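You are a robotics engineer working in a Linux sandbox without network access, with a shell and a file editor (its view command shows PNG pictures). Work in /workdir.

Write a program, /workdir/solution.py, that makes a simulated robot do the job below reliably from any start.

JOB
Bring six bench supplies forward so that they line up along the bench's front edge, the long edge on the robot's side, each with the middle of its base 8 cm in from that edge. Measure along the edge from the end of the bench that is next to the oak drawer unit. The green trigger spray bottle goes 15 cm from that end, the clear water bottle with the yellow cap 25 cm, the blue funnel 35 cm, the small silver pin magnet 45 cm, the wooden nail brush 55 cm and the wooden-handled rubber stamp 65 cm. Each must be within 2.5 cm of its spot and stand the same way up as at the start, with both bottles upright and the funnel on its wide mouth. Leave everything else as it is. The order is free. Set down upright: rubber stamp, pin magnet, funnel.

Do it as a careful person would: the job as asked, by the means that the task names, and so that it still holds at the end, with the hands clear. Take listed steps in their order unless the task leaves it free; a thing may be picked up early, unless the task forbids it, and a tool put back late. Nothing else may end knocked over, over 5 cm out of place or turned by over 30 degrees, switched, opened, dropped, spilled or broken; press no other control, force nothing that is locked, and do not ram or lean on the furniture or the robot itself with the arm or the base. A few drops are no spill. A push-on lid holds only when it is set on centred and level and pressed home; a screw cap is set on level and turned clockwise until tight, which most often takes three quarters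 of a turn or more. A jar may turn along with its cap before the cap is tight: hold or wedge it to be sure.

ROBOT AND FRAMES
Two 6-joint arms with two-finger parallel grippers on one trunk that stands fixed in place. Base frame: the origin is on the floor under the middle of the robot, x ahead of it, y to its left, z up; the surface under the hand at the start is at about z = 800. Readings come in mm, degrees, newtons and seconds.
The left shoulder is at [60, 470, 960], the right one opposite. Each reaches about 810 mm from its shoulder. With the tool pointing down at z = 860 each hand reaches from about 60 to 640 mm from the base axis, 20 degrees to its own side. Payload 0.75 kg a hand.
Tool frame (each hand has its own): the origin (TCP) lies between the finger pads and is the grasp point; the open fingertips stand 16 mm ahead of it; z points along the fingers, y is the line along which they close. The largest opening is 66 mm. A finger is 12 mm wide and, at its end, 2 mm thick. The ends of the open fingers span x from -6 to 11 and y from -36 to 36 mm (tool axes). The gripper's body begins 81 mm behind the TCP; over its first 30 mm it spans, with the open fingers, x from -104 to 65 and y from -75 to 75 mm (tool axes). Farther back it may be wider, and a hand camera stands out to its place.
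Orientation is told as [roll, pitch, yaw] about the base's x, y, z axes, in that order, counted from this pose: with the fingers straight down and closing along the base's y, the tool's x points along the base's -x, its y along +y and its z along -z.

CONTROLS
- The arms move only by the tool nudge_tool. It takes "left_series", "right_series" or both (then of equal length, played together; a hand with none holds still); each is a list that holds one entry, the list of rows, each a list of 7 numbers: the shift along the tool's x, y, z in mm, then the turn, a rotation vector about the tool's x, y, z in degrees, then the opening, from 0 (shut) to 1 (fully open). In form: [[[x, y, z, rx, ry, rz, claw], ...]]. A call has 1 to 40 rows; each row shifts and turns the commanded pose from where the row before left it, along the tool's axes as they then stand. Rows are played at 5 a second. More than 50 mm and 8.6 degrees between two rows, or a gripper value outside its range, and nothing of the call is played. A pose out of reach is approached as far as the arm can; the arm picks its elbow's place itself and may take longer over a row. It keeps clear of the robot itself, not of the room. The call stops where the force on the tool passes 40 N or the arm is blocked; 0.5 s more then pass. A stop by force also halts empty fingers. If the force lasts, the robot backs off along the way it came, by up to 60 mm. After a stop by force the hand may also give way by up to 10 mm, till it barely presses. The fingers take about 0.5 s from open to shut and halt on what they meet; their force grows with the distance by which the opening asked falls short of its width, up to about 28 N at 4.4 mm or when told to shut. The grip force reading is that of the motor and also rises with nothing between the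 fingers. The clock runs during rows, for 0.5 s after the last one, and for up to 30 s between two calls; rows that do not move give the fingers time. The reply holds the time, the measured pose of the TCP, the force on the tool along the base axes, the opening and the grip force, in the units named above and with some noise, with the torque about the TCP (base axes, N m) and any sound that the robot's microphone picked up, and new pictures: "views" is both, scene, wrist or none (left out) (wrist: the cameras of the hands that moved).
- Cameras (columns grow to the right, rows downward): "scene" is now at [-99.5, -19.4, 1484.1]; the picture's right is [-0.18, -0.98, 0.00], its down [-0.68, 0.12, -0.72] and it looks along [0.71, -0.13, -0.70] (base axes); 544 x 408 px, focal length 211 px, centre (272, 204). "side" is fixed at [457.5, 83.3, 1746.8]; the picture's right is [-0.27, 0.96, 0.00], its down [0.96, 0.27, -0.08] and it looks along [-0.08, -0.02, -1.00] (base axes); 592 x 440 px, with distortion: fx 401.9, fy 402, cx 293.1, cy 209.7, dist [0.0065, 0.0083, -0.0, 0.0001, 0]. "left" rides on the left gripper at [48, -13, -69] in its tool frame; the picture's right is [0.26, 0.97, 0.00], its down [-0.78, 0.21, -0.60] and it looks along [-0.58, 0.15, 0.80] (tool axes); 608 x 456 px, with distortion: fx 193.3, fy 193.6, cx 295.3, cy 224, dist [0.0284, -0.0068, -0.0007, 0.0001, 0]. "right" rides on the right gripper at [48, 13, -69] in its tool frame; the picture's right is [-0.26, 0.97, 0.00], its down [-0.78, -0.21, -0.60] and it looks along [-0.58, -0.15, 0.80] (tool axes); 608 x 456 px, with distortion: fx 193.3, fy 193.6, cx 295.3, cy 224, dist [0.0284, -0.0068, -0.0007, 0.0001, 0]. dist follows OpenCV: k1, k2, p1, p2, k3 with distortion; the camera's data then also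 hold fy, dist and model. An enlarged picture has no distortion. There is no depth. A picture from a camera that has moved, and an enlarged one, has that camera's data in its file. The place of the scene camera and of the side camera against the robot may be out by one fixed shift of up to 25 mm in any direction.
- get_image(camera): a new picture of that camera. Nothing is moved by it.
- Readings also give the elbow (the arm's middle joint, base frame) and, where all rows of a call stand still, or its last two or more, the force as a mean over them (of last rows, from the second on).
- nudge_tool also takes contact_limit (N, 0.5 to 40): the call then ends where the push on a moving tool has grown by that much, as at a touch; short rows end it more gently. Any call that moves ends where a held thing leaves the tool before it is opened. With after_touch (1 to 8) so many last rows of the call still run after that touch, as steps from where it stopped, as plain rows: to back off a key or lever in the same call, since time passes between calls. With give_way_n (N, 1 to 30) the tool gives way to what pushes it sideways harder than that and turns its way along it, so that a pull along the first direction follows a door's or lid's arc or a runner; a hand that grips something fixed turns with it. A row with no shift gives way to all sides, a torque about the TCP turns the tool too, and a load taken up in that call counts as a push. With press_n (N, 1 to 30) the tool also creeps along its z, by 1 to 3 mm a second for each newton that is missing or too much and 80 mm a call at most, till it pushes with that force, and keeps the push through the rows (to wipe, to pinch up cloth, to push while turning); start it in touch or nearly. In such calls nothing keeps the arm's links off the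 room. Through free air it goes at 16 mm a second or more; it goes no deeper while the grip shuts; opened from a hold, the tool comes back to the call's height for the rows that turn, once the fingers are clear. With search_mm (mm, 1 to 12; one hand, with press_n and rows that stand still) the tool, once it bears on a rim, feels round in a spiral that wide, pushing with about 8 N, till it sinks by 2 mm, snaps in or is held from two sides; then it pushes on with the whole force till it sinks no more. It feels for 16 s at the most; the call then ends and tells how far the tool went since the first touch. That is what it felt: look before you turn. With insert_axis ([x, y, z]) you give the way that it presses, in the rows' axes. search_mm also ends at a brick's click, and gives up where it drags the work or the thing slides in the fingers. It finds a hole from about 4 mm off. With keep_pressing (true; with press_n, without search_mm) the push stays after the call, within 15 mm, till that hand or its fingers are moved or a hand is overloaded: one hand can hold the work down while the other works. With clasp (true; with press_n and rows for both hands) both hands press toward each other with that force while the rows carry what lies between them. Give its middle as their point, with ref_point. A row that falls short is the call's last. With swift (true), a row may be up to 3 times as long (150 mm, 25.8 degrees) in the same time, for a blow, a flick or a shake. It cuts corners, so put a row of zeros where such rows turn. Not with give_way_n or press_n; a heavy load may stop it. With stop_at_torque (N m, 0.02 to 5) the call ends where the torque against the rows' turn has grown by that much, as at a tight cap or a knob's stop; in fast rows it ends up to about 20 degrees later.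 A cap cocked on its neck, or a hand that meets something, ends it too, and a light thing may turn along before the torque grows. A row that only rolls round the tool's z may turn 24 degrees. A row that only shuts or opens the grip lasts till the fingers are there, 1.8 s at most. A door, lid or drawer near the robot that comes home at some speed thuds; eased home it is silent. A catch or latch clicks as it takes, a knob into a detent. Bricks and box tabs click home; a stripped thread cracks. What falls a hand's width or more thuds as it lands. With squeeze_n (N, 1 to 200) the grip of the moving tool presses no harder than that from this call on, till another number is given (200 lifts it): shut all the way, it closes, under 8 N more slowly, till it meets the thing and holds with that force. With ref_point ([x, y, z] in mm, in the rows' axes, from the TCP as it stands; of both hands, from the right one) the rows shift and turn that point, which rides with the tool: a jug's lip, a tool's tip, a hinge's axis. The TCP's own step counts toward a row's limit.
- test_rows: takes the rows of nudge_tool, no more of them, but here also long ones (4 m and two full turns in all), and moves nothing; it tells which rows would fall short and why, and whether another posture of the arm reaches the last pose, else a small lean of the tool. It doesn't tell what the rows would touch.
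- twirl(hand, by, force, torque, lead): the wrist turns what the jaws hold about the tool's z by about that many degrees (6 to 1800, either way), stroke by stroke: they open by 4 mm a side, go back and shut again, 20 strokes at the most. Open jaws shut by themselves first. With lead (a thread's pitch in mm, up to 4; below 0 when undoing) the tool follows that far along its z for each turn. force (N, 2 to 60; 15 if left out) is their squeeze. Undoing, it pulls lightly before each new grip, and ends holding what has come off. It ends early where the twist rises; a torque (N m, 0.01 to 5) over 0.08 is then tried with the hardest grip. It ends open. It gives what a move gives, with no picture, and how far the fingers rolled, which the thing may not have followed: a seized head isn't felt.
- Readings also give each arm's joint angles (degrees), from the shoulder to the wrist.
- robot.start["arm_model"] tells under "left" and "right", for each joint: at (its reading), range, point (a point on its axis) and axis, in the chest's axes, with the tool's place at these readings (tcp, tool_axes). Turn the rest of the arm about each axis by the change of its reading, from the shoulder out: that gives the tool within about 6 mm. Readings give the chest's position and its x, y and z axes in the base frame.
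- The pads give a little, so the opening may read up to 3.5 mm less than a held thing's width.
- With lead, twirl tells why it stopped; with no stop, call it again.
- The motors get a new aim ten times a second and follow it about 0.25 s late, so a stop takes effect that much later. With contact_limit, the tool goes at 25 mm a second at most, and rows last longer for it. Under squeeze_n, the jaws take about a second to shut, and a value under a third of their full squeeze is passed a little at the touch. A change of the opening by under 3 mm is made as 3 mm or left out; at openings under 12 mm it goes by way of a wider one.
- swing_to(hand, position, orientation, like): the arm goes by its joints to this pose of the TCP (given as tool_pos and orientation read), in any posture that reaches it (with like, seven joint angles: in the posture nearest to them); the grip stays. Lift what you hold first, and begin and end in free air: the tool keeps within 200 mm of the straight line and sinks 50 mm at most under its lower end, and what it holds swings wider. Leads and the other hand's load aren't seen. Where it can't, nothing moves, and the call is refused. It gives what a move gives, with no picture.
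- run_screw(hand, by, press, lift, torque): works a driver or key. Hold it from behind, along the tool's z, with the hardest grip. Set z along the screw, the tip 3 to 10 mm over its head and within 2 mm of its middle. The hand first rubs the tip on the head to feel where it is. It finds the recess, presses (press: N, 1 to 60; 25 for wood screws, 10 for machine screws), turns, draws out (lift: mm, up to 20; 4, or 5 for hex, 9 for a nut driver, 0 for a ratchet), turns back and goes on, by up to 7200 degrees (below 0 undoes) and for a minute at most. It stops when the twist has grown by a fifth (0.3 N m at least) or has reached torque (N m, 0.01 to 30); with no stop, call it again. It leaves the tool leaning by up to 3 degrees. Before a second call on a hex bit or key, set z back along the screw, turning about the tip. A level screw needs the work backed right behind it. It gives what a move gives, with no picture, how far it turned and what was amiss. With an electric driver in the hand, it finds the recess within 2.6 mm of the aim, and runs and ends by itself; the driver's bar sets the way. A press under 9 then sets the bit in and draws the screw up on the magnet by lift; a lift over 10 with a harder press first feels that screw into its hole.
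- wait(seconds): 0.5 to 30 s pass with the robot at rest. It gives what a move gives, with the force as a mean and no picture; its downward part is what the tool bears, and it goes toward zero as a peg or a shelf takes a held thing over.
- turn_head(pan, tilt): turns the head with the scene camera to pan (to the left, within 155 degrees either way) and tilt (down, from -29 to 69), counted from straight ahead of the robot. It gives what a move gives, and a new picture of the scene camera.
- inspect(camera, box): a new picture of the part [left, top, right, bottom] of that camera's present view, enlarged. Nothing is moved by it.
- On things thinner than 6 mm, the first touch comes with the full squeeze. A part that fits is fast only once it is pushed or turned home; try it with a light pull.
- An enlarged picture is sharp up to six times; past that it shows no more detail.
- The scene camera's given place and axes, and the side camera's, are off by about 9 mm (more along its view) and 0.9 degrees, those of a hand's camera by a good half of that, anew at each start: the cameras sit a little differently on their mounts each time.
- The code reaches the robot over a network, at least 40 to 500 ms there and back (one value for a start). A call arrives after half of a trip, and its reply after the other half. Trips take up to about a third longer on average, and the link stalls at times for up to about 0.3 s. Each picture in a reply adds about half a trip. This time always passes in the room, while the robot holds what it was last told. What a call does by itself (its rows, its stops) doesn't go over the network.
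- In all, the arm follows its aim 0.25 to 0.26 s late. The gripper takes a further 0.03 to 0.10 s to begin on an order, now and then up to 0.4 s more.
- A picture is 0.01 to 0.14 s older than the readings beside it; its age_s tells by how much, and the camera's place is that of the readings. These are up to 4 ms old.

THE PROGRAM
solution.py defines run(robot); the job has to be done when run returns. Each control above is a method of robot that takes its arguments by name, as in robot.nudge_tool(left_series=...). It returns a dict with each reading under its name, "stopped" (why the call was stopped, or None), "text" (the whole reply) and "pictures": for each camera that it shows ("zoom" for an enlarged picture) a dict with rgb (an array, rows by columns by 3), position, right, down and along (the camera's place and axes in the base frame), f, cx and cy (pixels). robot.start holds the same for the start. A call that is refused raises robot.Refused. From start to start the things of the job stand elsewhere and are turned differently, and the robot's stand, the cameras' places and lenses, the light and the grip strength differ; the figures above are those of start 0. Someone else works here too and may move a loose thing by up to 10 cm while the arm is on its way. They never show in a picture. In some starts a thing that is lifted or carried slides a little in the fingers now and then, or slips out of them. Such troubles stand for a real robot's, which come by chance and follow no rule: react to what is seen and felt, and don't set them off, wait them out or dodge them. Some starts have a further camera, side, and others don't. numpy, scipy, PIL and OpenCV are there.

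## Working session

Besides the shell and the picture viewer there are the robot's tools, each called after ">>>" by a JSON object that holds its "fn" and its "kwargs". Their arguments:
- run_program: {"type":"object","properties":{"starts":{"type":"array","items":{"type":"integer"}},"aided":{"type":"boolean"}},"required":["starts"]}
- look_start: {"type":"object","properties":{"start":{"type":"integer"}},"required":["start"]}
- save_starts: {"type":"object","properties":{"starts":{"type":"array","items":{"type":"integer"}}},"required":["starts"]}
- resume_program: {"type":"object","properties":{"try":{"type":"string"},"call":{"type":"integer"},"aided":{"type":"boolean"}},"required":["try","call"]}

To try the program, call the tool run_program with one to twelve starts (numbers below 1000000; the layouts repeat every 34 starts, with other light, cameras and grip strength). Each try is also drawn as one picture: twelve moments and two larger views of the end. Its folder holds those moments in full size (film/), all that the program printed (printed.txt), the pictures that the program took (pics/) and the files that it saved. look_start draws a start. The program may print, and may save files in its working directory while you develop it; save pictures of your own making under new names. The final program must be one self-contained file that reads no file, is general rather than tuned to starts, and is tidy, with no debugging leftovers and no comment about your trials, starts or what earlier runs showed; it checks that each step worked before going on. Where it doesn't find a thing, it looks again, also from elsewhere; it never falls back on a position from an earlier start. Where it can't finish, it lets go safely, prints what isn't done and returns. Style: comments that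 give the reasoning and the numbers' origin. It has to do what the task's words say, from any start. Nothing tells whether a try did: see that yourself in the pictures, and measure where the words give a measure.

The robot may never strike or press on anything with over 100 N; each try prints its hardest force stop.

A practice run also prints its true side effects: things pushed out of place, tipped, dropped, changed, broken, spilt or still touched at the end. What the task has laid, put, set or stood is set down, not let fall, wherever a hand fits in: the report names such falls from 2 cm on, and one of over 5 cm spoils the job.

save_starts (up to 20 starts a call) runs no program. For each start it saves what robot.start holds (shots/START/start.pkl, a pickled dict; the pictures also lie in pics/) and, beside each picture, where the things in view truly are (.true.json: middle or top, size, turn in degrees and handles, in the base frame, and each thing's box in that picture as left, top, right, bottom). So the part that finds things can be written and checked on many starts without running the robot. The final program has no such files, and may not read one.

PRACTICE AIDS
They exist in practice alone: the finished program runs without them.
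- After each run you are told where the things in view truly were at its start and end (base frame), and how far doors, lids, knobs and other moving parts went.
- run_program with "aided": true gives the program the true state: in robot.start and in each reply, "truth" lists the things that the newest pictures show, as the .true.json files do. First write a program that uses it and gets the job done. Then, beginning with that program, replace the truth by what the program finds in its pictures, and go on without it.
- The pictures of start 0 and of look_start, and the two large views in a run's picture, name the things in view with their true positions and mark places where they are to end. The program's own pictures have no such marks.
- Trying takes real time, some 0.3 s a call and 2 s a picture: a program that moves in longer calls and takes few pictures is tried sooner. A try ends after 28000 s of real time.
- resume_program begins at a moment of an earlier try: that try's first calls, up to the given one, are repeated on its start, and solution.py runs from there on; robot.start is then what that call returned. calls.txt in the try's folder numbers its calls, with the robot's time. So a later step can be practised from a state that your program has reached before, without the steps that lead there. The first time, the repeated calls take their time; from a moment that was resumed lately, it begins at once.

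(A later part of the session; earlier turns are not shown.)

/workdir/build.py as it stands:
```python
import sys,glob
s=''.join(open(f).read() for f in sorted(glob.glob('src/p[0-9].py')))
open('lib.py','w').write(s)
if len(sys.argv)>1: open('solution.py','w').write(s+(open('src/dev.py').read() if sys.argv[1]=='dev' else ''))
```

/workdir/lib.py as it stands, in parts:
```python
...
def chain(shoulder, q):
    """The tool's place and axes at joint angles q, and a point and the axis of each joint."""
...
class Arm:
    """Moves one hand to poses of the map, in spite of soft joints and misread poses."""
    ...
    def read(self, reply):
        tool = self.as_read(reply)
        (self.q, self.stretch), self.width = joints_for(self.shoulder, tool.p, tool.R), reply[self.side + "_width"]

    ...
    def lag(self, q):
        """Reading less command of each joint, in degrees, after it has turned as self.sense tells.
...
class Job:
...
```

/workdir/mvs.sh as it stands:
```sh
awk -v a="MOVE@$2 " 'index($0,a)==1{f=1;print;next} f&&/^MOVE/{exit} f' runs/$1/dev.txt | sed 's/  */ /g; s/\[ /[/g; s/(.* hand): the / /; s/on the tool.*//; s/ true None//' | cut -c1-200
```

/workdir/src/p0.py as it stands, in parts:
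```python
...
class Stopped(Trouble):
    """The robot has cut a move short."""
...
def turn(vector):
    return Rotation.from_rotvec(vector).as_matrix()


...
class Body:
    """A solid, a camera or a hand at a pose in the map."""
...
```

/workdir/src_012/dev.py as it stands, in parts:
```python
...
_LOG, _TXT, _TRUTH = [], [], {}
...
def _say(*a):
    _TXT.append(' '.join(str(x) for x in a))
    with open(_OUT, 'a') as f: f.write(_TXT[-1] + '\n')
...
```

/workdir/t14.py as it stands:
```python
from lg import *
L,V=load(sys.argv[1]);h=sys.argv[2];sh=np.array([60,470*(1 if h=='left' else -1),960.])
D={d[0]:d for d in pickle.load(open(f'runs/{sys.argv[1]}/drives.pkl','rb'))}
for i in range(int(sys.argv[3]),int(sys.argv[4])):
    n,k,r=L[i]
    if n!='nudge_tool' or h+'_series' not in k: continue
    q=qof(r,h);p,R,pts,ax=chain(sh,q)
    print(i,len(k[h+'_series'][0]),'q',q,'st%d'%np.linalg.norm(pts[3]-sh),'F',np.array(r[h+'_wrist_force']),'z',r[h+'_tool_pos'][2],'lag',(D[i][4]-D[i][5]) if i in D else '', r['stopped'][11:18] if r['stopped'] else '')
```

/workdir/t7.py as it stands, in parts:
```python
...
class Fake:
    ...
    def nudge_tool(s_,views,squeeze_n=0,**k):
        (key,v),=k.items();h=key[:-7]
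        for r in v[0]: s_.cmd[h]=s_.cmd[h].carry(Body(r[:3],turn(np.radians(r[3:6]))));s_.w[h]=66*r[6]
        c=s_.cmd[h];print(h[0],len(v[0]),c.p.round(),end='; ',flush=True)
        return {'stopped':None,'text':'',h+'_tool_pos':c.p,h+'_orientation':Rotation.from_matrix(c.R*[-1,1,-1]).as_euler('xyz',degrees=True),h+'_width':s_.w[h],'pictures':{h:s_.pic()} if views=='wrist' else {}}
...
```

```bash
cd /workdir && cat mkexp.py exp_head.py; bash mvs.sh 019_start2053 244; python3 t14.py 019_start2053 right 258 276
```

```text
import sys,pickle,numpy as np
# mkexp.py body.py : solution = lib + experiment set-up (command poses at the resume points) + body
pts={'012_start618':(211,212,'left'),'012_start15':(155,157,'right'),'012_start821':(None,112,'right'),'012_start720':(None,None,'left')}
T={}
for d,(a,c,side) in pts.items():
    L,V=pickle.load(open(f'runs/{d}/log.pkl','rb'));D=pickle.load(open(f'runs/{d}/drives.pkl','rb'))
    if c is None: c=max(i for i in range(186,207) if L[i][1].get('squeeze_n')==28)
    x=[x for x in D if x[0]<=c and x[1]==side][-1]
    T[round(L[c][2]['time'],1)]=(side,x[5].round(4).tolist(),d,c)
print(T)
s=open('lib.py').read()+'''
np.set_printoptions(precision=1,suppress=True,linewidth=200)
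T=%r
def setup(robot):
    side,cmd,d,c=T[min(T,key=lambda t:abs(t-robot.start['time']))]
    st=dict(robot.start);st['pictures']={side:dict(position=np.zeros(3),right=[1,0,0],down=[0,1,0],along=[0,0,1])}
    class R_:
        start=st
        def __getattr__(s,n): return getattr(robot,n)
    arm=Arm(R_(),side);arm.command=Body(*chain(arm.shoulder,np.array(cmd))[:2]);arm.opening=0.0
    arm.held=Body(np.zeros(3),np.eye(3),kind=KINDS[1]);arm.pose=arm.true_pose();return arm
def cq(arm): return joints_for(arm.shoulder,arm.command.p,arm.command.R)[0]
def send(tag,arm,qs,**o):
    rows=[]
    for q in qs:
        c=Body(*chain(arm.shoulder,q)[:2]);s,arm.command=arm.command.own_axes(c),c
        tw=vector_of(s.R);n=1+int(max(np.linalg.norm(s.p)/48,np.degrees(np.linalg.norm(tw))/8.3))
        rows+=[[*map(float,s.p@turn(tw*k/n)/n),*map(float,np.degrees(tw/n)),0.0] for k in range(n)]
    r=arm.robot.nudge_tool(**{arm.side+'_series':[rows]},**o);arm.read(r)
    if r['stopped']: arm.command=arm.as_read(r)
    F=np.array(r[arm.side+'_wrist_force']);u=about(2,arm.q[0])[:,0]
    print(tag,arm.q[1:3],'lag',(arm.q-cq(arm))[1:3],'s%%d z%%d'%%(arm.stretch,r[arm.side+'_tool_pos'][2]),'Fr%%d z%%d'%%(F@u,F[2]),(r['stopped'] or '')[11:18],'of',len(rows))
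    return r
def level(arm,q,R):
    w=chain(arm.shoulder,q)[2][3];return joints_for(arm.shoulder,w+HAND*R[:,2],R)[0]
'''%T+open(sys.argv[1]).read()
open('solution.py','w').write(s)
"""Line up six bench supplies along the front edge of the bench.

The head camera maps the bench: outlines of simple solid models are fitted to enlarged
pictures.  The same fit, in a hand's own camera, tells where that hand truly is, which the
joint readings give only to some degrees.  A planner chooses the order, the hand and the lean of
each grip.  Every step is checked, and after every move the bench is mapped anew.

Units are mm, degrees and N.  Rotation vectors inside fits are in radians.
"""
import collections
import itertools

import cv2
import numpy as np
from scipy.linalg import block_diag
from scipy.spatial import ConvexHull, cKDTree
from scipy.spatial.transform import Rotation

TOP = 800.0                     # the bench top; the map takes it as exact
UP = np.array([0.0, 0.0, 1.0])
EDGE_IN = 80.0                  # from the task: every base this far in from the front edge


class Trouble(Exception):
    """A step did not work; the hand has to let go, withdraw and look again."""


class Stopped(Trouble):
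    """The robot has cut a move short."""


# ------------------------------------------------------------------ rotations

def about(axis, degrees):
    """Rotation matrices about the x, y or z axis (0, 1, 2), for an angle or an array of them."""
    a = np.radians(np.asarray(degrees, float))
    i, j = (axis + 1) % 3, (axis + 2) % 3
    R = np.zeros(a.shape + (3, 3))
    R[..., axis, axis] = 1
    R[..., i, i] = R[..., j, j] = np.cos(a)
    R[..., j, i], R[..., i, j] = np.sin(a), -np.sin(a)
    return R


def turn(vector):
    return Rotation.from_rotvec(vector).as_matrix()


def vector_of(R):
    return Rotation.from_matrix(R).as_rotvec()


def flip(R):
    return np.swapaxes(R, -1, -2)


def wrap(degrees):
    return (degrees + 180) % 360 - 180


def ramp(x, zero, one):
    return np.clip((x - zero) / (one - zero), 0, 1)


def spread(mm, degrees):
    """Covariance of a pose from the deviations of its place and of its turn, per axis."""
    return np.diag(np.r_[np.ones(3) * mm, np.radians(np.ones(3) * degrees)] ** 2) + 1e-12 * np.eye(6)


# ------------------------------------------------------------------ the things
# Each thing is a list of (colour, points) whose convex hulls make up its solid, with the origin
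# in the middle of its base.  The sizes were measured on enlarged pictures of the things.

def rings(*levels, n=24, power=2.0):
    """Level rings (z, radius[, radius along y[, middle's x]]); a higher power squares them."""
    t = np.arange(n) * 2 * np.pi / n
    k = (abs(np.cos(t)) ** power + abs(np.sin(t)) ** power) ** (-1 / power)
    points = []
    for z, rx, *more in levels:
        ry, x = (more + [0])[:2] if more else (rx, 0)
        points.append(np.c_[x + rx * k * np.cos(t), ry * k * np.sin(t), np.full(n, z)])
    return np.vstack(points)


def slab(*corners):
    """A solid that is symmetric in y, from its corners (x, half width, z)."""
    return np.array([(x, side * w, z) for x, w, z in corners for side in (-1, 1)], float)


def thin(points, cell):
    return points[np.unique(np.round(points / cell), axis=0, return_index=True)[1]]


def skin(parts, cell=10.0):
    """Points about a cell apart on the surface of a solid, for judging clearances."""
    points = []
    for _, corners in parts:
        for triangle in corners[ConvexHull(corners).simplices]:
            n = int(np.ptp(triangle, axis=0).max() / (cell / 2)) + 1
            mix = np.array([(i, j, n - i - j) for i in range(n + 1) for j in range(n + 1 - i)]) / n
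            points.append(mix @ triangle)
    return thin(np.vstack(points), cell)


class Kind:
    """What is known of one of the six things, and how it is gripped.

    parts: the solid; the first part is searched for by its colour, a part with none only hides.
    along: its spot, from the end of the bench.   period: the turn after which it looks the same.
    height, width: of the gripped place, on its axis.   flat: gripped on the faces across its y.
    least: the credit that a find needs, between what the thing and what look-alikes earn.
    """

    def __init__(self, name, along, period, height, width, parts, flat=False, heavy=False, least=0.5):
        self.name, self.along, self.period, self.height, self.width = name, along, period, height, width
        self.parts, self.flat, self.heavy, self.least = parts, flat, heavy, least
        self.skin = skin(parts)
        self.opening = min(width + 30, 62)      # 12 to 15 mm of play for each finger
        self.squeeze = 28 if heavy else 20      # a full bottle needs the whole grip force


# The spots are the task's, except that the funnel (115 mm across) and the water bottle (64 mm)
# would stand only 10 mm apart there: they and their neighbours give way by up to 6 of the 25 mm
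# allowed.  The spray bottle is held by its head, well behind the trigger, and the magnet so high
# that the fingertips stay above its wider base.
KINDS = [
    Kind("spray bottle", along=150 - 5, period=360, height=208, width=25, flat=True, heavy=True, parts=[
        ("green", np.vstack([rings((0, 38, 24), (10, 40, 26), (80, 40, 26), n=32, power=2.5),
                             rings((100, 33, 23), (137, 14, 13))])),
        ("green", rings((137, 13), (163, 13), n=16)),
        ("orange", rings((163, 16.5), (181, 16.5))),
        ("orange", rings((181, 11), (196, 11), n=16)),
        ("white", slab((-45, 11, 204), (-45, 9, 226), (-12, 12, 195), (15, 12, 193), (24, 9, 224), (32, 12, 211))),
        ("white", slab((15, 12, 193), (32, 12, 211), (39, 11, 188), (33, 11, 184))),
        ("orange", slab((-59, 7.5, 208), (-59, 7.5, 223), (-45, 7.5, 208), (-45, 7.5, 223))),
        ("orange", slab((-47, 7, 178), (-40, 7, 178), (-44, 7, 201), (-35, 7, 201))),
        ("orange", slab((-47, 7, 178), (-40, 7, 178), (-44, 7, 157), (-40, 7, 157)))]),
    Kind("water bottle", along=250 - 6, period=0, height=207, width=32, heavy=True, parts=[
        ("yellow", rings((198, 15.8), (215, 15.8), (217, 14))),
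        ("clear", rings((0, 28), (14, 31.5), (128, 32.5), (158, 24), (198, 11)))]),
    Kind("funnel", along=350 + 6, period=360, height=100, width=15, parts=[
        ("blue", rings((0, 57.2), (5, 57.2), (71.5, 8.7), n=36)),
        ("blue", rings((71.5, 8.7), (125, 5.9), n=16)),
        ("blue", rings((0, 16, 10, 61.5), (2, 16, 10, 61.5), n=12))]),
    Kind("rubber stamp", along=650, period=180, height=60, width=32, parts=[
        ("wood", rings((37.5, 7.8), (52.6, 14.1), (61.2, 16.2), (69.4, 14.2), (75, 9.5), (78, 3))),
        ("wood", rings((15, 7.8), (37.5, 7.8), n=16)),
        ("wood", rings((5, 31, 15.5), (15, 31, 15.5), n=48, power=14)),
        (None, rings((0, 29, 14), (5, 29, 14), n=16, power=14))]),
    Kind("nail brush", along=550, period=180, height=25, width=36, flat=True, least=0.72, parts=[
        ("wood", rings((16.3, 47.2, 18), (31.4, 47.2, 18), (34, 46, 15.7), n=48, power=6)),
        (None, rings((0, 41, 13), (16.3, 41, 13), n=16, power=6))]),
    Kind("pin magnet", along=450 + 3, period=0, height=28, width=15, least=0.6, parts=[
        ("steel", rings((3, 10.8), (4.5, 10.8), (8.5, 4.2))),
        ("steel", rings((22.5, 6.5), (24, 7.5), (26, 7.5))),
        (None, rings((0, 10), (3, 10))),        # its upright sides mirror the bench
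        (None, rings((8.5, 4), (22.5, 4), n=12))]),
]

# The bench top, from its near corner by the drawer unit: x runs inward, y along the front edge.
# It comes in squares along those two edges, so that a camera above it sees some of them whole.
BENCH = [("top", np.array([(x + i, y + j, 0.0) for i in (0, 160) for j in (0, 160)]))
         for x in range(0, 640, 160) for y in range(0, 960, 160) if x * y == 0]
PLATE = 36.0            # its thickness

# One finger in the tool's axes, y counted from its pad: the wedge at its end, whose straight edges
# were measured in the hand's camera, and the bulk behind it, which only hides things.
FINGER = [
    ("finger", np.array([(7.2, 0, 16), (-2.7, 0, 16), (27.4, 6.6, -55), (-27, 6.6, -55),
                         (17, 20.9, -31.9), (-12, 20.9, -31.9)])),
    (None, np.array([(x, y, z) for y, z in ((19, -27), (33, -31), (40, -45), (32, -62), (5, -62))
                     for x in (-22, 3 - 0.45 * z)]))]


class Body:
    """A solid, a camera or a hand at a pose in the map."""

    def __init__(self, p, R, parts=(), kind=None):
        self.p, self.R, self.kind = np.array(p, float), np.array(R, float), kind
        self.parts = kind.parts if kind else parts

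    def copy(self):
        return Body(self.p, self.R, self.parts, self.kind)

    def place(self, points):
        return points @ self.R.T + self.p

    def carry(self, rider):
        """A body that is given in this one's axes, in the map's."""
        return Body(self.place(rider.p), self.R @ rider.R, rider.parts, rider.kind)

    def own_axes(self, other):
        """A body of the map, in this one's axes."""
        return Body((other.p - self.p) @ self.R, self.R.T @ other.R, other.parts, other.kind)

    def offset_from(self, other):
        return np.r_[self.p - other.p, vector_of(self.R @ other.R.T)]

    @property
    def yaw(self):
        return np.degrees(np.arctan2(self.R[1, 0] - self.R[0, 1], self.R[0, 0] + self.R[1, 1]))

    @property
    def lean(self):
        return np.degrees(np.arccos(np.clip(self.R[2, 2], -1, 1)))

    @property
    def points(self):
        return self.place(self.kind.skin)


ORIGIN = Body(np.zeros(3), np.eye(3))


def fingers(opening):
    return [Body([0, side * opening / 2, 0], np.diag([1, side, 1]), FINGER) for side in (1, -1)]


# ------------------------------------------------------------------ pictures

def likeness(logs, colour):
    """How much each pixel looks like a colour, 0 to 1, from the logarithms of red, green, blue.

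    Ratios of the channels do not change with brightness.  The limits lie between the values of
    the thing and those of the red-brown bench, with room for the cameras' colour casts.
    """
    red, green, blue = logs
    a, b = red - green, green - blue
    if colour == "blue":
        return ramp(b, -0.1, -0.3) * ramp(a, 0.05, -0.1)
    if colour == "green":
        return ramp(a, -0.05, -0.25) * ramp(b, 0, 0.15)
    if colour == "yellow":
        pale = 1 - 0.75 * ramp(green, 5.35, 5.55)       # overexposure washes the colour out
        return ramp((b - a) / pale, 0.15, 0.35) * ramp(a, -0.2, -0.05) * ramp(a, 0.5, 0.35) * ramp(green, 3.6, 4.0)
    if colour == "orange":
        return ramp(b - a, 0.05, 0.25) * ramp(a, 0, 0.1) * ramp(b, 0.35, 0.5)
    if colour == "wood":
        warm = np.maximum(ramp(b, 0.05, 0.14), 0.8 * ramp(green, 5.45, 5.53))      # or washed out
        return warm * ramp(a - b, 0.2, 0.05) * ramp(a, 0.5, 0.4) * ramp(a, -0.1, -0.03) * ramp(green, 4.2, 4.7)
    if colour == "white":
        return ramp(np.hypot(a, b), 0.25, 0.12) * ramp(green, 4.6, 5)
    if colour == "steel":
        return ramp(abs(a + b), 0.6, 0.15)      # greyer still than the sheen on the bench
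    if colour == "clear":
        return ramp(abs(a + b), 0.6, 0.3)
    if colour == "finger":
        return ramp(green, 4.9, 4.6) * np.maximum(ramp(a, 0.45, 0.3), ramp(red, 4.3, 4.0))
    bench = ramp(a, 0.3, 0.45) * ramp(a - b, -0.2, 0.0)
    if colour == "top":     # a falls by about 0.2 to the plate's front face, and again to the floor
        usual = np.median(a[bench > 0.9]) if bench.max() > 0.9 else 0.6
        return ramp(a, usual - 0.36, usual - 0.02)
    return bench


def camera_of(picture):
    axes = np.array([picture["right"], picture["down"], picture["along"]], float).T
    return Body(picture["position"], turn(vector_of(axes)))


class View:
    """A picture without distortion, from a camera that rides on a carrier at a mount.

    The riders, in the carrier's axes, move with the camera and hide what lies behind them.
    """

    def __init__(self, picture, carrier, mount=ORIGIN, riders=()):
        self.carrier, self.mount, self.riders = carrier, mount, riders
        self.rgb, self.f = np.ascontiguousarray(picture["rgb"]), picture["f"]
        self.centre = np.array([picture["cx"], picture["cy"]]) - 0.5
        if picture.get("dist") is not None:
            lens = [np.array([[self.f, 0, self.centre[0]], [0, fy, self.centre[1]], [0, 0, 1]])
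                    for fy in (picture["fy"], self.f)]
            self.rgb = cv2.undistort(self.rgb, lens[0], np.array(picture["dist"], float), None, lens[1])
        self.size = np.array(self.rgb.shape[1::-1])
        self.logs = cv2.split(np.log(cv2.GaussianBlur(self.rgb.astype(np.float32), (0, 0), 0.7) + 10))
        self.maps = {}

    @property
    def camera(self):
        return self.carrier.carry(self.mount)

    def colour(self, name):
        if name not in self.maps:
            self.maps[name] = likeness(self.logs, name)
        return self.maps[name]

    def project(self, points):
< truncated lines 326-1232 >
...ep for step in np.ndindex(*counts)]
        return stitch([self.robot.inspect(camera=camera, box=[*corner.tolist(), *(corner + tile).tolist()])["pictures"]["zoom"]
                       for corner in corners])

    def head_view(self, zoom):
        return View(self.enlarged("scene", self.plain, WORKROOM, zoom), self.head)

    def first_survey(self):
        """Finds the bench; the known sizes of the things then correct the head camera's place."""
        for pan in (5, -15, 25):
            picture = self.robot.turn_head(pan=pan, tilt=48)["pictures"]["scene"]
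            self.plain, self.head = View(picture, camera_of(picture)), camera_of(picture)
            view = self.head_view(4)
            self.bench = find_bench(view)
            if self.bench and agreement(view, [self.bench], self.bench)[0] > 0.4:
                break
        else:
            raise Trouble("the bench's corner by the drawer unit was not found")
        for _ in range(2):      # what a misplaced camera has let slip is found the second time
            self.things = find_things(view, self.bench, KINDS, [])
            loose = {body: spread([30, 30, 0], [0, 0, 20]) for body in self.bodies()}
            fit([(view, self.bodies())], {self.head: spread(15, 0.7), **loose}, (8, 6, 4, 3, 3),
                expected={self.head: camera_of(picture)})
        self.survey(view)

    def search(self, view, kinds):
        known = [thing for kind, thing in self.things.items() if kind not in kinds]
        self.things.update(find_things(view, self.bench, kinds, known))

    def survey(self, view=None):
        """Brings the map up to date, with both arms at rest."""
        view = view or self.head_view(4)
        doubtful = [kind for kind in KINDS if kind not in self.things]
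        for kind, thing in list(self.things.items()):
            seen, earned = refit(view, self.bodies(thing), thing, 14, spread([6, 6, 0], [0, 0, 10]))
            if earned > 0.45:
                self.things[kind] = seen
                continue
            doubtful.append(kind)
            if filling(view, self.bodies(), thing)[1] > 0.5:       # gone, not merely hidden
                del self.things[kind]
        self.search(view, [kind for kind in KINDS if kind in doubtful])
        self.bare = {kind: filling(view, self.bodies(), thing)[1] for kind, thing in self.things.items()}
        self.clutter = find_clutter(view, self.bench, self.bodies()[1:])

    def check_still(self):
        """Raises Trouble if bare bench shows where a thing stood.  An arm can only hide it."""
        view = self.head_view(2)
        for kind, thing in self.things.items():
            if filling(view, self.bodies(), thing)[1] > self.bare.get(kind, 1) + 0.4:
                raise Trouble(f"the {kind.name} has been moved")

    # -------------------------------------------------------------- the hands' cameras

    def look(self, arm, target=None, first=False):
        """Finds the hand in the map, and with it the target or the thing held.  Returns the view."""
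        picture = arm.picture()
        riders = fingers(arm.width)
        if arm.held:
            self.check_grip(arm)
            fit([(View(picture, arm.mount, riders=[arm.mount.own_axes(rider) for rider in riders]), [arm.held])],
                {arm.held: spread([3, 1, 3], [1.5, 4, 3])}, (12, 8, 5, 3))
            riders.append(arm.held)
        doubt = arm.misreading.come_to(arm.q)
        believed, bodies = arm.tool, [body.copy() for body in self.bodies(target)] + ([target] if target else [])
        view = View(picture, arm.tool, arm.mount, riders)
        tool, camera = view.carrier, view.camera
        # At the first look the picture may be shifted and rolled by up to three deviations.
        trials = []
        for roll in np.arange(-9, 10, 3) if first else (0,):
            twist = turn(camera.R[:, 2] * np.radians(roll))
            tool.p, tool.R = camera.p + twist @ (believed.p - camera.p), twist @ believed.R
            trials.append((*best_shift(view, outline(view, bodies), 45 if first else 18), tool.p, tool.R))
        shift, _, tool.p, tool.R = max(trials, key=lambda trial: trial[1])
        loose = {body: spread([3, 3, 0], [0, 0, 4]) for body in bodies[1:]}
        remaining = fit([(view, bodies)], {tool: doubt, **loose}, (14, 10, 7, 5, 3, 3), shift, {tool: believed})
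        if target:
            # Someone may have pushed it a little; it is followed if it clearly fits better there.
            earned = credit(view, bodies[:-1], target)
            moved, better = refit(view, bodies[:-1], target, 40, STANDING)
            if better > max(earned + 0.2, 0.5):
                target.p, target.R = moved.p, moved.R
            elif earned < 0.1 or (earned < 0.3 and filling(view, bodies, target)[0] < 0.5):
                raise Trouble(f"the {target.kind.name} is not where it was")
        arm.misreading.learn(tool.offset_from(believed), remaining[tool])
        return view

    def overlook(self, arm, outlook, first=False):
        """Looks over the bench from above, also for things that the head has not found."""
        arm.go(outlook * [1, arm.outward, 1, arm.outward, 1], 30)
        view = self.look(arm, first=first)
        self.search(view, [kind for kind in KINDS if kind not in self.things])
        arm.go(arm.rest, 30)

    # -------------------------------------------------------------- one move

    def check_grip(self, arm):
        """The pads give by up to 3.5 mm; a grip a little off the planned height adds some more."""
        kind = arm.held.kind
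        if not 0.5 * kind.width < arm.width < kind.width + 8:
            raise Trouble(f"the fingers do not hold the {kind.name} as planned ({arm.width:.0f} mm)")

    def take(self, move):
        arm, thing, kind = move.arm, move.thing, move.thing.kind
        arm.open_to(kind.opening)
        descent = max(np.flatnonzero(move.way_in[:, 2] > TOP + 270).max(), 1)
        arm.follow(move.way_in[:descent + 1], 30)
        self.check_still()
        if descent + 1 < len(move.way_in):
            arm.follow(move.way_in[descent:], 20)
        for distance, within in ((BACK_OFF, 5), (35, 3), (0, 1.5)):
            for _ in range(3):
                arm.go(backed_off(np.r_[thing.p + UP * kind.height, move.grip[3:]], distance), 8)
                arm.settle(within)
                self.look(arm, thing)
                arm.pose = backed_off(np.r_[thing.p + UP * kind.height, move.grip[3:]], distance)
                if arm.miss() < 2 * within + 2:
                    break
            arm.settle(within)
        arm.open_to(0, squeeze_n=kind.squeeze)
        # Closing has centred the thing between the fingers, and turned a flat one into line.
        thing.R = about(2, askew(thing, arm.pose[3])) @ thing.R
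        arm.held = arm.tool.own_axes(self.things.pop(kind))
        arm.held.p[1] -= arm.held.place(UP * kind.height)[1]
        self.check_grip(arm)

    def bring(self, move):
        arm = move.arm
        arm.go(np.r_[arm.pose[:2], move.way_over[0, 2:]], 8)
        arm.settle(4)
        self.look(arm)
        self.check_still()
        arm.follow(move.way_over, 18)
        for _ in range(3):
            arm.settle(3)
            self.look(arm)
            # A thing that has swung in the fingers is tilted back, unless that is within the fit's noise.
            swung = np.degrees(np.arcsin(arm.tool.carry(arm.held).R[:, 2] @ about(2, arm.pose[3])[:, 0]))
            arm.pose[4] += swung * (abs(swung) > 4)
            arm.pose[:3] = move.place + UP * CARRY - axes_of(arm.pose) @ arm.held.p
            if arm.miss() < 6 and abs(swung) <= 4:
                break
            arm.go(arm.pose, 8)
        arm.settle(2)
        self.check_grip(arm)

    def set_down(self, arm):
        """Lowers the thing held till the bench takes it over, so that the soft arm stays behind."""
        height = arm.tool.carry(arm.held).points[:, 2].min() - TOP
        pose = np.r_[arm.pose[:2], arm.tool.p[2] - height, arm.pose[3:]]
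        down = -np.eye(5)[2]
        arm.go(pose - 8 * down, 6)
        arm.settle(2)
        for depth in (4, 7, 10, 13):
            arm.go(pose + depth * down, 3, learn=False)
            if arm.tool.p[2] - arm.pose[2] > 4:
                break
        arm.pose[2] = arm.tool.p[2]

    def let_go(self, arm):
        thing = arm.tool.carry(arm.held)
        self.things[thing.kind] = Body([*thing.p[:2], TOP], about(2, thing.yaw), kind=thing.kind)
        arm.held, arm.opening = None, thing.kind.opening

    def withdraw(self, arm):
        arm.open_to(arm.opening, squeeze_n=200)
        if arm.pose[2] < TOP + 270:
            arm.go(backed_off(arm.pose, BACK_OFF), 10)
        arm.follow(free_route(arm, arm.pose, arm.rest, arm.opening, cloud(self.things.values()))[1], 28)

    def attempt(self, arm, *steps):
        """Does steps till one fails; tells whether all have worked."""
        try:
            for step in steps:
                step()
            return True
        except (Trouble, self.robot.Refused) as trouble:
            print(f"Starting over from here: {trouble}.")
            arm.pose = arm.true_pose()
            return False

    def clear(self, arm):
        """Sets down what the hand holds, wherever that is, and brings the arm to its rest."""
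        if arm.held:
            for _ in range(3):
                if arm.width < 3 or self.attempt(arm, lambda: self.set_down(arm)):
                    break
            self.let_go(arm)
        if not any(self.attempt(arm, lambda: self.withdraw(arm)) for _ in range(3)):
            raise Trouble(f"the {arm.side} arm cannot get back to its rest")

    def carry_out(self, move):
        if not self.attempt(move.arm, lambda: self.take(move), lambda: self.bring(move)):
            self.failures[move.thing.kind].append(move.grip)
        self.clear(move.arm)

    # -------------------------------------------------------------- the whole

    def off_spot(self, thing):
        return np.linalg.norm(thing.p - spot_of(self.bench, thing.kind))

    def unfinished(self):
        return [thing for thing in self.things.values() if self.off_spot(thing) > GOOD_ENOUGH]

    def work(self):
        for arm in self.arms:
            # Up first, above the bottles, and a little toward the shoulder to stay in reach.
            inward = (arm.shoulder - arm.pose[:3])[:2] * 0.04
            arm.go(np.r_[arm.pose[:2] + inward, max(arm.pose[2], TOP + 285), 0, 0], 15)
            arm.go(arm.rest, 30)
            arm.find_mount()
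        self.first_survey()
        for arm in self.arms:
            self.overlook(arm, OUTLOOKS[0], first=True)
        outlooks = [(arm, outlook) for outlook in OUTLOOKS[::-1] for arm in self.arms]
        for _ in range(MOST_MOVES):
            wanted = [thing for thing in self.unfinished() if len(self.failures[thing.kind]) < MOST_FAILURES]
            move = Planner(self.arms, self.bench, list(self.things.values()), wanted, self.clutter, self.failures).next_move()
            if move:
                self.carry_out(move)
                self.survey()
            elif len(self.things) < len(KINDS) and outlooks:
                self.overlook(*outlooks.pop(0))
            else:
                break

    def report(self):
        for kind in KINDS:
            if kind not in self.things:
                print(f"Not done: the {kind.name} was not found standing on the bench.")
            elif self.things[kind] in self.unfinished():
                print(f"Not done: the {kind.name} is {self.off_spot(self.things[kind]):.0f} mm from its spot.")


def run(robot):
    job = Job(robot)
    try:
        job.work()
    except (Trouble, robot.Refused) as trouble:
        print(f"Stopped: {trouble}.")
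    job.report()

np.set_printoptions(precision=1,suppress=True,linewidth=200)
CMD=np.array([42.424, 37.242, 49.497, -21.785, 31.103, 28.881])
def setup(robot):
    arm=Arm(robot,'right');arm.command=Body(*chain(arm.shoulder,CMD)[:2]);arm.opening=0.0
    return arm
def say(tag,arm,r):
    print(tag,arm.q[1:3],'s%d z%d'%(arm.stretch,r['right_tool_pos'][2]),'F%d'%(np.array(r['right_wrist_force'])[:2]@[.74,.67]),'%d'%r['right_wrist_force'][2],(r['stopped'] or '')[11:18],'t%.1f'%r['time'])
MOVE@244 t367 spray bottle right [636. -153.5 1008. 50. 70. ] -> [353.6 -205.1 1038. 100. 70. ] cost 6.3
 settle 5.0: 5.7 -> 3.3 in 1
 look@252 r d [0.9 0. -0.5] [-0.1 0.1 -0.1] agree - - - - - - 0.6 target d[-0.8 -0.2] cr0.59 
 settle 3.0: 6.7 -> 2.1 in 3
 look@257 r d [-0.1 -0.1 0.6] [-0. 0.1 0. ] agree - - - - - - 0.5 target d[-0. -0.] cr0.48 
 settle 1.5: 5.8 -> 0.8 in 3
 look@262 r d [-1. -0.7 0.9] [0. -0.2 -0.3] agree - - - - - - 0.4 target d[1. 0.8] cr0.40 
 settle 1.5: 3.0 -> 1.9 in 5
 gripped w 23.8 miss [0.8 -0.6 0.4]
 look@270 r d [-0.1 0.2 0.7] [0. -0.1 -0.1] agree - - - - - - held d[-0.1 -0.2 -0.9] lean0.2 z33.0 w23.8
 settle 3.0: 3.7 -> 1.2 in 1
 look@275 r d [0.7 -0.2 -0.7] [-0.1 -0.1 -0.1] agree 0.8 - 0.4 - - - held d[0.3 0.1 0.4] lean1.4 z28.8 w23.8
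 settle 2.0: 2.2 -> 0.7 in 1
 down@280 z -4.0 calls 4
survey@289 spray [85 151] water [81 247] funne [80 353] rubbe [82 648] nail [84 549] pin m [80 455] clutter 375
END t 430.3 calls 290 real 670 rss 194
258 9 q [ 22.   30.8  80.3  86.4  26.6 -94.3] st499 F [-15.8  -7.    0.5] z 1009.4 lag [-0.  -0.6 -0.3  1.5  0.2 -0.9] 
259 3 q [ 21.9  31.   80.3  86.6  26.6 -95.2] st499 F [-6.5 -1.3  2.9] z 1008.0 lag [ 0.1 -0.6 -0.9  1.6  0.3 -1.3] 
260 3 q [ 21.9  31.   80.5  86.5  26.6 -95.4] st498 F [13.9  6.6 -1.9] z 1006.2 lag [ 0.1  1.  -1.   2.   0.1 -1.6] 
261 3 q [ 21.9  30.9  80.8  85.8  26.6 -94.8] st497 F [14.3  6.2 -3. ] z 1003.5 lag [ 0.1  1.  -0.9  1.7 -0.2 -1.1] 
262 1 q [ 21.9  30.9  80.8  85.8  26.6 -94.8] st497 F [13.3  5.4 -3.7] z 1003.5 lag  
263 3 q [ 21.9  31.5  79.7  85.   26.9 -94.1] st501 F [-16.9  -5.9   0.7] z 1004.8 lag [ 0.1 -0.7 -0.3  1.6 -0.4 -1.1] 
264 3 q [ 21.9  31.5  79.7  85.4  27.3 -94.5] st501 F [0.6 1.7 3. ] z 1004.5 lag [ 0.1 -0.7 -0.9  1.9 -0.1 -1.3] 
265 3 q [ 21.7  31.5  80.1  85.2  27.3 -94.5] st500 F [ 6.7  3.9 -3.1] z 1001.6 lag [-0.1  1.  -0.7  1.8  0.4 -1.4] 
266 3 q [ 21.7  31.5  80.1  85.2  27.  -94.7] st500 F [ 3.1 -0.1 -4.4] z 1001.8 lag [-0.2  1.  -0.1  1.8  0.4 -1.5] 
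267 3 q [ 21.8  31.5  80.   85.7  26.7 -94.8] st500 F [-15.9  -6.6   2.5] z 1003.3 lag [-0.3 -0.7  0.1  2.4  0.2 -2.3] 
268 3 q [ 21.9  31.5  79.9  85.5  26.7 -94.7] st500 F [-15.4  -6.9   1.3] z 1003.5 lag  
269 9 q [ 21.9  29.4  77.3  77.1  27.7 -84.7] st508 F [  6.6   2.1 -14.6] z 1035.3 lag [-0.2  2.8  0.6  2.3  0.1 -2.2] 
270 1 q [ 21.9  29.4  77.3  77.1  27.7 -84.7] st508 F [  7.6   2.4 -14.2] z 1036.0 lag  
273 21 q [  14.7    2.5  116.9   72.9   76.5 -115.4] st366 F [13.6  3.9 -8. ] z 1036.8 lag [-0.2  1.7  0.1  0.8 -0.3 -1.7] 
274 3 q [  14.8    3.1  117.    72.8   76.5 -115.3] st366 F [-1.9 -0.3 -1.3] z 1033.2 lag [-0.3 -0.4  0.1  0.6 -0.3 -2. ] 
275 1 q [  14.8    3.1  117.    72.8   76.6 -115.3] st366 F [-2.9  0.5 -0.9] z 1033.0 lag  
```

```bash
cd /workdir && rm exp_head.py && cat > solution.py <<'E'
def run(robot):
    for n in (22,17,13,10,8,6,4):
        r=robot.nudge_tool(right_series=[[[0,0,0,0,0,0,0.0]]*15],squeeze_n=n,views="wrist")
        print(n,r['right_width'],r['right_grip_force'],r['right_tool_pos'][2],r['right_wrist_force'][2],r['stopped'])
        if r['right_width']<5: break
E
```

```text
(no output)
```

>>> {"fn": "resume_program", "kwargs": {"try": "019_start2053", "call": 270}}

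```text
start 2053: the program ran to its end; ended at 429 s after 7 calls; force stops 3, the hardest at 40 N; side effects: none; picture: runs/020_start2053/film.png
truly, at the start (base frame, mm): nail brush middle [363.0, 58.0, 817.0], turned -90.0 degrees; laminate bench middle [810.0, 750.0, 400.0], turned -90.0 degrees; rubber stamp middle [531.0, 232.0, 839.0], turned -90.0 degrees; steel pin magnet middle [531.0, 158.0, 813.0], turned -23.0 degrees; trigger spray bottle middle [630.0, -146.0, 912.0], turned -90.0 degrees; water bottle middle [493.0, -53.0, 906.0], turned -89.0 degrees; funnel middle [650.0, 120.0, 862.0], turned -90.0 degrees; lid middle [493.0, -53.0, 1010.0], turned -89.0 degrees; spray bottle trigger middle [630.0, -115.0, 980.0], turned to -0.0 degrees (shut 0.0, open 20.0)
truly, at the end (base frame, mm): nail brush middle [354.0, 200.0, 817.0], turned -90.0 degrees; laminate bench middle [810.0, 750.0, 400.0], turned -90.0 degrees; rubber stamp middle [352.0, 298.0, 839.0], turned -91.0 degrees; steel pin magnet middle [351.0, 105.0, 813.0], turned -43.0 degrees; trigger spray bottle middle [648.0, -140.0, 912.0], turned -131.0 degrees; water bottle middle [352.0, -102.0, 906.0], turned -99.0 degrees; funnel middle [343.0, -3.0, 862.0], turned -139.0 degrees; spray bottle trigger middle [668.0, -117.0, 980.0], turned to -0.0 degrees (shut 0.0, open 20.0); measuring jug middle [750.0, -220.0, 872.0], turned -90.0 degrees; lid middle [352.0, -102.0, 1010.0], turned -99.0 degrees; big amethyst cluster middle [612.0, 527.0, 829.0], turned -90.0 degrees; pale amethyst middle [659.0, 509.0, 829.0], turned -90.0 degrees; long dark amethyst middle [655.0, 559.0, 824.0], turned -90.0 degrees
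truly, parts that move: spray bottle trigger turns from 0 (shut) to 20 (open) degrees: -0 at the start, -0 to -0 on the way, -0 at the end; ultrasonic bath timer knob turns from 0 (shut) to 270 (open) degrees: 0 at the start, 0 to 0 on the way, 0 at the end
22 23.8 27.2 1038.8 -12.1 None
17 23.8 16.4 1041.1 -10.1 None
13 23.8 13.8 1042.1 -12.2 None
10 23.8 11.2 1044.2 -9.1 None
8 23.8 8.7 1046.4 -8.0 None
6 23.8 8.0 1047.4 -8.7 None
4 0.0 16.4 1055.1 -0.2 stopped in row 4 (right hand): the held thing left the tool; the commanded pose is now the measured one
```

```bash
cd /workdir && cat > src/drop.py <<'E'

# drop injector (development only)
_dropped, _rng = set(), np.random.default_rng(int(time.time()))
_play = Arm.play
def _play_drop(arm, rows, views="none", **o):
    if arm.held and len(rows) > 12 and arm.held.kind not in _dropped and _CARRYING[0]:
        _dropped.add(arm.held.kind); k = int(_rng.integers(4, min(len(rows) - 4, 30))); side = arm.side
        w = (arm.width + 8) / 66
        series = [[*map(float, r), 0.0 if i < k else min(w, 1.0)] for i, r in enumerate(rows[:k + 4])]
        arm.read(arm.robot.nudge_tool(**{side + "_series": [series]}))
        r = arm.robot.nudge_tool(**{side + "_series": [[[0, 0, 0, 0, 0, 0, 0.0]] * 3]}, views="both"); arm.read(r)
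        arm.command = Body(*chain(arm.shoulder, arm.q - arm.lag(arm.q))[:2]) if False else _cmd(arm, rows[k + 4:])
        t = _TRUTH.get(arm.held.kind.name); _say('!! DROP', arm.held.kind.name, 'row', k, 'of', len(rows), 'w', arm.width, 'tilt', t and t['tilt'])
        raise Stopped('dropped')
    return _play(arm, rows, views, **o)
def _cmd(arm, rest):
    c = arm.command
    for r in rest[::-1]:
        R = c.R @ turn(np.radians(r[3:6])).T; c = Body(c.p - R @ np.array(r[:3]), R)
    return c
Arm.play = _play_drop
_CARRYING = [False]
_bring = Job.bring
def _bring2(job, move):
    _CARRYING[0] = True
    try: _bring(job, move)
    finally: _CARRYING[0] = False
Job.bring = _bring2
E
python3 build.py dev && cat src/drop.py >> solution.py && python3 -c "import solution"
```

```text
(no output)
```

>>> {"fn": "run_program", "kwargs": {"starts": [2042,2058,2059,2060,2061], "aided": true}}

```text
start 2042: the program ran to its end; ended at 648 s after 349 calls; force stops 0; side effects: water bottle tipped; magnet tipped; water bottle was dropped, not set down; steel pin magnet was let fall 3 cm into its place; picture: runs/021_start2042/film.png
truly, at the start (base frame, mm): nail brush middle [342.0, 108.0, 817.0], turned -90.0 degrees; laminate bench middle [760.0, 700.0, 400.0], turned -90.0 degrees; rubber stamp middle [630.0, 199.0, 839.0], turned -90.0 degrees; steel pin magnet middle [431.0, 151.0, 813.0], turned -173.0 degrees; trigger spray bottle middle [504.0, -208.0, 912.0], turned -90.0 degrees; water bottle middle [494.0, -2.0, 906.0], turned -90.0 degrees; funnel middle [600.0, 70.0, 862.0], turned -90.0 degrees; lid middle [494.0, -2.0, 1010.0], turned -90.0 degrees; spray bottle trigger middle [504.0, -177.0, 980.0], turned to -0.0 degrees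 (shut 0.0, open 20.0); big amethyst cluster middle [562.0, 477.0, 829.0], turned -90.0 degrees; pale amethyst middle [609.0, 459.0, 829.0], turned -90.0 degrees; small dark amethyst middle [633.0, 451.0, 818.0], turned -90.0 degrees; long dark amethyst middle [605.0, 509.0, 824.0], turned -90.0 degrees
truly, at the end (base frame, mm): nail brush middle [300.0, 148.0, 817.0], turned -91.0 degrees; laminate bench middle [760.0, 700.0, 400.0], turned -90.0 degrees; rubber stamp middle [302.0, 247.0, 839.0], turned 176.0 degrees; steel pin magnet middle [435.0, 119.0, 810.0], turned -67.0 degrees; trigger spray bottle middle [308.0, -250.0, 912.0], turned -151.0 degrees; water bottle middle [361.0, -183.0, 832.0], turned 109.0 degrees; funnel middle [307.0, -50.0, 862.0], turned -65.0 degrees; spray bottle trigger middle [335.0, -235.0, 980.0], turned to -0.0 degrees (shut 0.0, open 20.0); big amethyst cluster middle [562.0, 477.0, 829.0], turned -90.0 degrees; pale amethyst middle [609.0, 459.0, 829.0], turned -90.0 degrees; long dark amethyst middle [605.0, 509.0, 824.0], turned -90.0 degrees; small bismuth bar middle [553.0, 549.0, 812.0], turned -90.0 degrees; small dark amethyst middle [633.0, 451.0, 818.0], turned -90.0 degrees; bismuth crystal middle [572.0, 556.0, 816.0], turned -90.0 degrees; green bismuth note middle [574.0, 570.0, 808.0], its own corners [[551.0, 593.0, 809.0], [546.0, 551.0, 808.0], [598.0, 543.0, 808.0], [596.0, 598.0, 808.0]], 100% lying open; grey and purple jasper middle [669.0, 472.0, 822.0], turned -90.0 degrees
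truly, parts that move: spray bottle trigger turns from 0 (shut) to 20 (open) degrees: -0 at the start, -0 to -0 on the way, -0 at the end
Setback: dropped.
Setback: dropped.
Setback: dropped.
Setback: dropped.
Setback: dropped.
Setback: the pin magnet is not where it was.
Setback: the pin magnet is not where it was.
Not done: the water bottle was not found standing on the bench.
Not done: the pin magnet was not found standing on the bench.

start 2058: the program ran to its end; ended at 613 s after 404 calls; force stops 0; side effects: magnet tipped; steel pin magnet was let fall 3 cm into its place; picture: runs/021_start2058/film.png
truly, at the start (base frame, mm): nail brush middle [414.0, 105.0, 817.0], turned -90.0 degrees; laminate bench middle [860.0, 800.0, 400.0], turned -90.0 degrees; rubber stamp middle [594.0, 357.0, 839.0], turned -90.0 degrees; steel pin magnet middle [527.0, 301.0, 813.0], turned -119.0 degrees; trigger spray bottle middle [498.0, -129.0, 912.0], turned -90.0 degrees; water bottle middle [600.0, 40.0, 906.0], turned -90.0 degrees; funnel middle [700.0, 170.0, 862.0], turned -90.0 degrees; spray bottle trigger middle [498.0, -98.0, 980.0], turned to -0.0 degrees (shut 0.0, open 20.0); lid middle [600.0, 40.0, 1010.0], turned -90.0 degrees
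truly, at the end (base frame, mm): nail brush middle [404.0, 248.0, 817.0], turned -90.0 degrees; laminate bench middle [860.0, 800.0, 400.0], turned -90.0 degrees; rubber stamp middle [404.0, 349.0, 839.0], turned -169.0 degrees; steel pin magnet middle [501.0, 151.0, 810.0], turned -133.0 degrees; trigger spray bottle middle [413.0, -153.0, 912.0], turned -170.0 degrees; water bottle middle [403.0, -56.0, 906.0], turned -87.0 degrees; funnel middle [408.0, 48.0, 862.0], turned -43.0 degrees; spray bottle trigger middle [444.0, -148.0, 980.0], turned to -0.0 degrees (shut 0.0, open 20.0); lid middle [403.0, -56.0, 1010.0], turned -87.0 degrees
truly, parts that move: spray bottle trigger turns from 0 (shut) to 20 (open) degrees: -0 at the start, -0 to -0 on the way, -0 at the end
Setback: dropped.
Setback: dropped.
Setback: dropped.
Setback: dropped.
Setback: dropped.
Setback: the pin magnet is not where it was.
Setback: the pin magnet is not where it was.
Not done: the pin magnet was not found standing on the bench.

start 2059: the program ran to its end; ended at 592 s after 353 calls; force stops 0; side effects: magnet tipped; steel pin magnet was let fall 2 cm into its place; picture: runs/021_start2059/film.png
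truly, at the start (base frame, mm): nail brush middle [357.0, 107.0, 817.0], turned -90.0 degrees; laminate bench middle [810.0, 750.0, 400.0], turned -90.0 degrees; rubber stamp middle [433.0, 369.0, 839.0], turned -90.0 degrees; steel pin magnet middle [652.0, 120.0, 813.0], turned -98.0 degrees; trigger spray bottle middle [474.0, -88.0, 912.0], turned -90.0 degrees; water bottle middle [550.0, -10.0, 906.0], turned -90.0 degrees; funnel middle [641.0, 241.0, 862.0], turned -180.0 degrees; spray bottle trigger middle [474.0, -57.0, 980.0], turned to -0.0 degrees (shut 0.0, open 20.0); lid middle [550.0, -10.0, 1010.0], turned -90.0 degrees
truly, at the end (base frame, mm): nail brush middle [350.0, 198.0, 817.0], turned -89.0 degrees; laminate bench middle [810.0, 750.0, 400.0], turned -90.0 degrees; rubber stamp middle [352.0, 297.0, 839.0], turned -91.0 degrees; steel pin magnet middle [581.0, 103.0, 810.0], turned -166.0 degrees; trigger spray bottle middle [353.0, -202.0, 912.0], turned -140.0 degrees; water bottle middle [344.0, -104.0, 906.0], turned -146.0 degrees; funnel middle [341.0, 0.0, 862.0], turned -173.0 degrees; spray bottle trigger middle [376.0, -182.0, 980.0], turned to -0.0 degrees (shut 0.0, open 20.0); lid middle [344.0, -104.0, 1010.0], turned -146.0 degrees; big amethyst cluster middle [612.0, 527.0, 829.0], turned -90.0 degrees; pale amethyst middle [659.0, 509.0, 829.0], turned -90.0 degrees; small bismuth bar middle [603.0, 599.0, 812.0], turned -90.0 degrees; long dark amethyst middle [655.0, 559.0, 824.0], turned -90.0 degrees; small dark amethyst middle [683.0, 501.0, 818.0], turned -90.0 degrees; bismuth crystal middle [622.0, 606.0, 816.0], turned -90.0 degrees; green bismuth note middle [624.0, 620.0, 808.0], its own corners [[601.0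, 643.0, 809.0], [596.0, 601.0, 808.0], [648.0, 593.0, 808.0], [646.0, 648.0, 808.0]], 100% lying open
truly, parts that move: spray bottle trigger turns from 0 (shut) to 20 (open) degrees: -0 at the start, -0 to -0 on the way, -0 at the end
Setback: dropped.
Setback: dropped.
Setback: dropped.
Setback: dropped.
Setback: the pin magnet is not where it was.
Not done: the pin magnet was not found standing on the bench.

start 2060: the program ran to its end; ended at 639 s after 476 calls; force stops 0; side effects: scrub brush tipped; magnet tipped; picture: runs/021_start2060/film.png
truly, at the start (base frame, mm): nail brush middle [534.0, 247.0, 817.0], turned -90.0 degrees; laminate bench middle [810.0, 800.0, 400.0], turned -90.0 degrees; rubber stamp middle [492.0, 400.0, 839.0], turned -90.0 degrees; steel pin magnet middle [584.0, 387.0, 813.0], turned -39.0 degrees; trigger spray bottle middle [488.0, -74.0, 912.0], turned -90.0 degrees; water bottle middle [550.0, 40.0, 906.0], turned -90.0 degrees; funnel middle [638.0, 195.0, 862.0], turned 0.0 degrees; spray bottle trigger middle [488.0, -43.0, 980.0], turned to -0.0 degrees (shut 0.0, open 20.0); lid middle [550.0, 40.0, 1010.0], turned -90.0 degrees; measuring jug middle [750.0, -170.0, 872.0], turned -90.0 degrees
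truly, at the end (base frame, mm): nail brush middle [355.0, 247.0, 818.0], turned 29.0 degrees; laminate bench middle [810.0, 800.0, 400.0], turned -90.0 degrees; rubber stamp middle [358.0, 349.0, 839.0], turned -83.0 degrees; steel pin magnet middle [352.0, 139.0, 809.0], turned -30.0 degrees; trigger spray bottle middle [362.0, -151.0, 912.0], turned -169.0 degrees; water bottle middle [349.0, -52.0, 906.0], turned -80.0 degrees; funnel middle [362.0, 51.0, 862.0], turned -3.0 degrees; spray bottle trigger middle [392.0, -145.0, 980.0], turned to -0.0 degrees (shut 0.0, open 20.0); big amethyst cluster middle [612.0, 577.0, 829.0], turned -90.0 degrees; lid middle [349.0, -52.0, 1010.0], turned -80.0 degrees; pale amethyst middle [659.0, 559.0, 829.0], turned -90.0 degrees
truly, parts that move: spray bottle trigger turns from 0 (shut) to 20 (open) degrees: -0 at the start, -0 to -0 on the way, -0 at the end
Setback: dropped.
Setback: dropped.
Setback: dropped.
Setback: dropped.
Setback: dropped.
Setback: dropped.
Not done: the pin magnet is 32 mm from its spot.

start 2061: the program ran to its end; ended at 746 s after 408 calls; force stops 0; side effects: none; picture: runs/021_start2061/film.png
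truly, at the start (base frame, mm): nail brush middle [455.0, 158.0, 817.0], turned -90.0 degrees; laminate bench middle [860.0, 800.0, 400.0], turned -90.0 degrees; rubber stamp middle [541.0, 350.0, 839.0], turned -90.0 degrees; steel pin magnet middle [501.0, 234.0, 813.0], turned 134.0 degrees; trigger spray bottle middle [568.0, -130.0, 912.0], turned -90.0 degrees; water bottle middle [617.0, 35.0, 906.0], turned 1.0 degrees; funnel middle [700.0, 170.0, 862.0], turned -90.0 degrees; spray bottle trigger middle [568.0, -99.0, 980.0], turned to -0.0 degrees (shut 0.0, open 20.0); lid middle [617.0, 35.0, 1010.0], turned 1.0 degrees; big amethyst cluster middle [662.0, 577.0, 829.0], turned -90.0 degrees; pale amethyst middle [709.0, 559.0, 829.0], turned -90.0 degrees; small dark amethyst middle [733.0, 551.0, 818.0], turned -90.0 degrees; long dark amethyst middle [705.0, 609.0, 824.0], turned -90.0 degrees
truly, at the end (base frame, mm): nail brush middle [403.0, 248.0, 817.0], turned -73.0 degrees; laminate bench middle [860.0, 800.0, 400.0], turned -90.0 degrees; rubber stamp middle [401.0, 349.0, 839.0], turned -5.0 degrees; steel pin magnet middle [398.0, 149.0, 813.0], turned 179.0 degrees; trigger spray bottle middle [414.0, -157.0, 912.0], turned -170.0 degrees; water bottle middle [400.0, -56.0, 906.0], turned 25.0 degrees; funnel middle [408.0, 48.0, 862.0], turned -39.0 degrees; spray bottle trigger middle [444.0, -152.0, 980.0], turned to -0.0 degrees (shut 0.0, open 20.0); lid middle [400.0, -56.0, 1010.0], turned 25.0 degrees
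truly, parts that move: spray bottle trigger turns from 0 (shut) to 20 (open) degrees: -0 at the start, -0 to -0 on the way, -0 at the end
Setback: dropped.
Setback: dropped.
Setback: dropped.
Setback: dropped.
Setback: dropped.
Setback: dropped.
```

```bash
cd /workdir && grep -h DROP runs/021_*/dev.txt | sort | cut -c1-100; python3 build.py dev
```

```text
!! DROP funnel row 10 of 27 w 13.9 tilt 0
!! DROP funnel row 10 of 39 w 0.0 tilt 0
!! DROP funnel row 15 of 45 w 0.0 tilt 0
!! DROP funnel row 20 of 29 w 0.0 tilt 0
!! DROP funnel row 8 of 39 w 14.0 tilt 0
!! DROP nail brush row 14 of 56 w 0.0 tilt 77
!! DROP nail brush row 6 of 13 w 0.0 tilt 0
!! DROP pin magnet row 10 of 17 w 0.0 tilt 99
!! DROP pin magnet row 11 of 27 w 0.0 tilt 99
!! DROP pin magnet row 15 of 26 w 0.0 tilt 99
!! DROP pin magnet row 4 of 14 w 0.0 tilt 99
!! DROP pin magnet row 9 of 16 w 0.0 tilt 0
!! DROP rubber stamp row 29 of 37 w 0.0 tilt 0
!! DROP rubber stamp row 4 of 16 w 0.0 tilt 0
!! DROP rubber stamp row 4 of 23 w 0.0 tilt 0
!! DROP rubber stamp row 9 of 15 w 0.0 tilt 0
!! DROP spray bottle row 10 of 19 w 0.0 tilt 0
!! DROP spray bottle row 10 of 40 w 0.0 tilt 2
!! DROP spray bottle row 18 of 29 w 0.0 tilt 0
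!! DROP spray bottle row 6 of 19 w 0.0 tilt 0
!! DROP spray bottle row 8 of 26 w 0.0 tilt 1
!! DROP water bottle row 16 of 21 w 0.0 tilt 0
!! DROP water bottle row 21 of 27 w 0.0 tilt 0
!! DROP water bottle row 4 of 17 w 0.0 tilt 90
!! DROP water bottle row 7 of 16 w 0.0 tilt 0
!! DROP water bottle row 8 of 18 w 0.0 tilt 0
```

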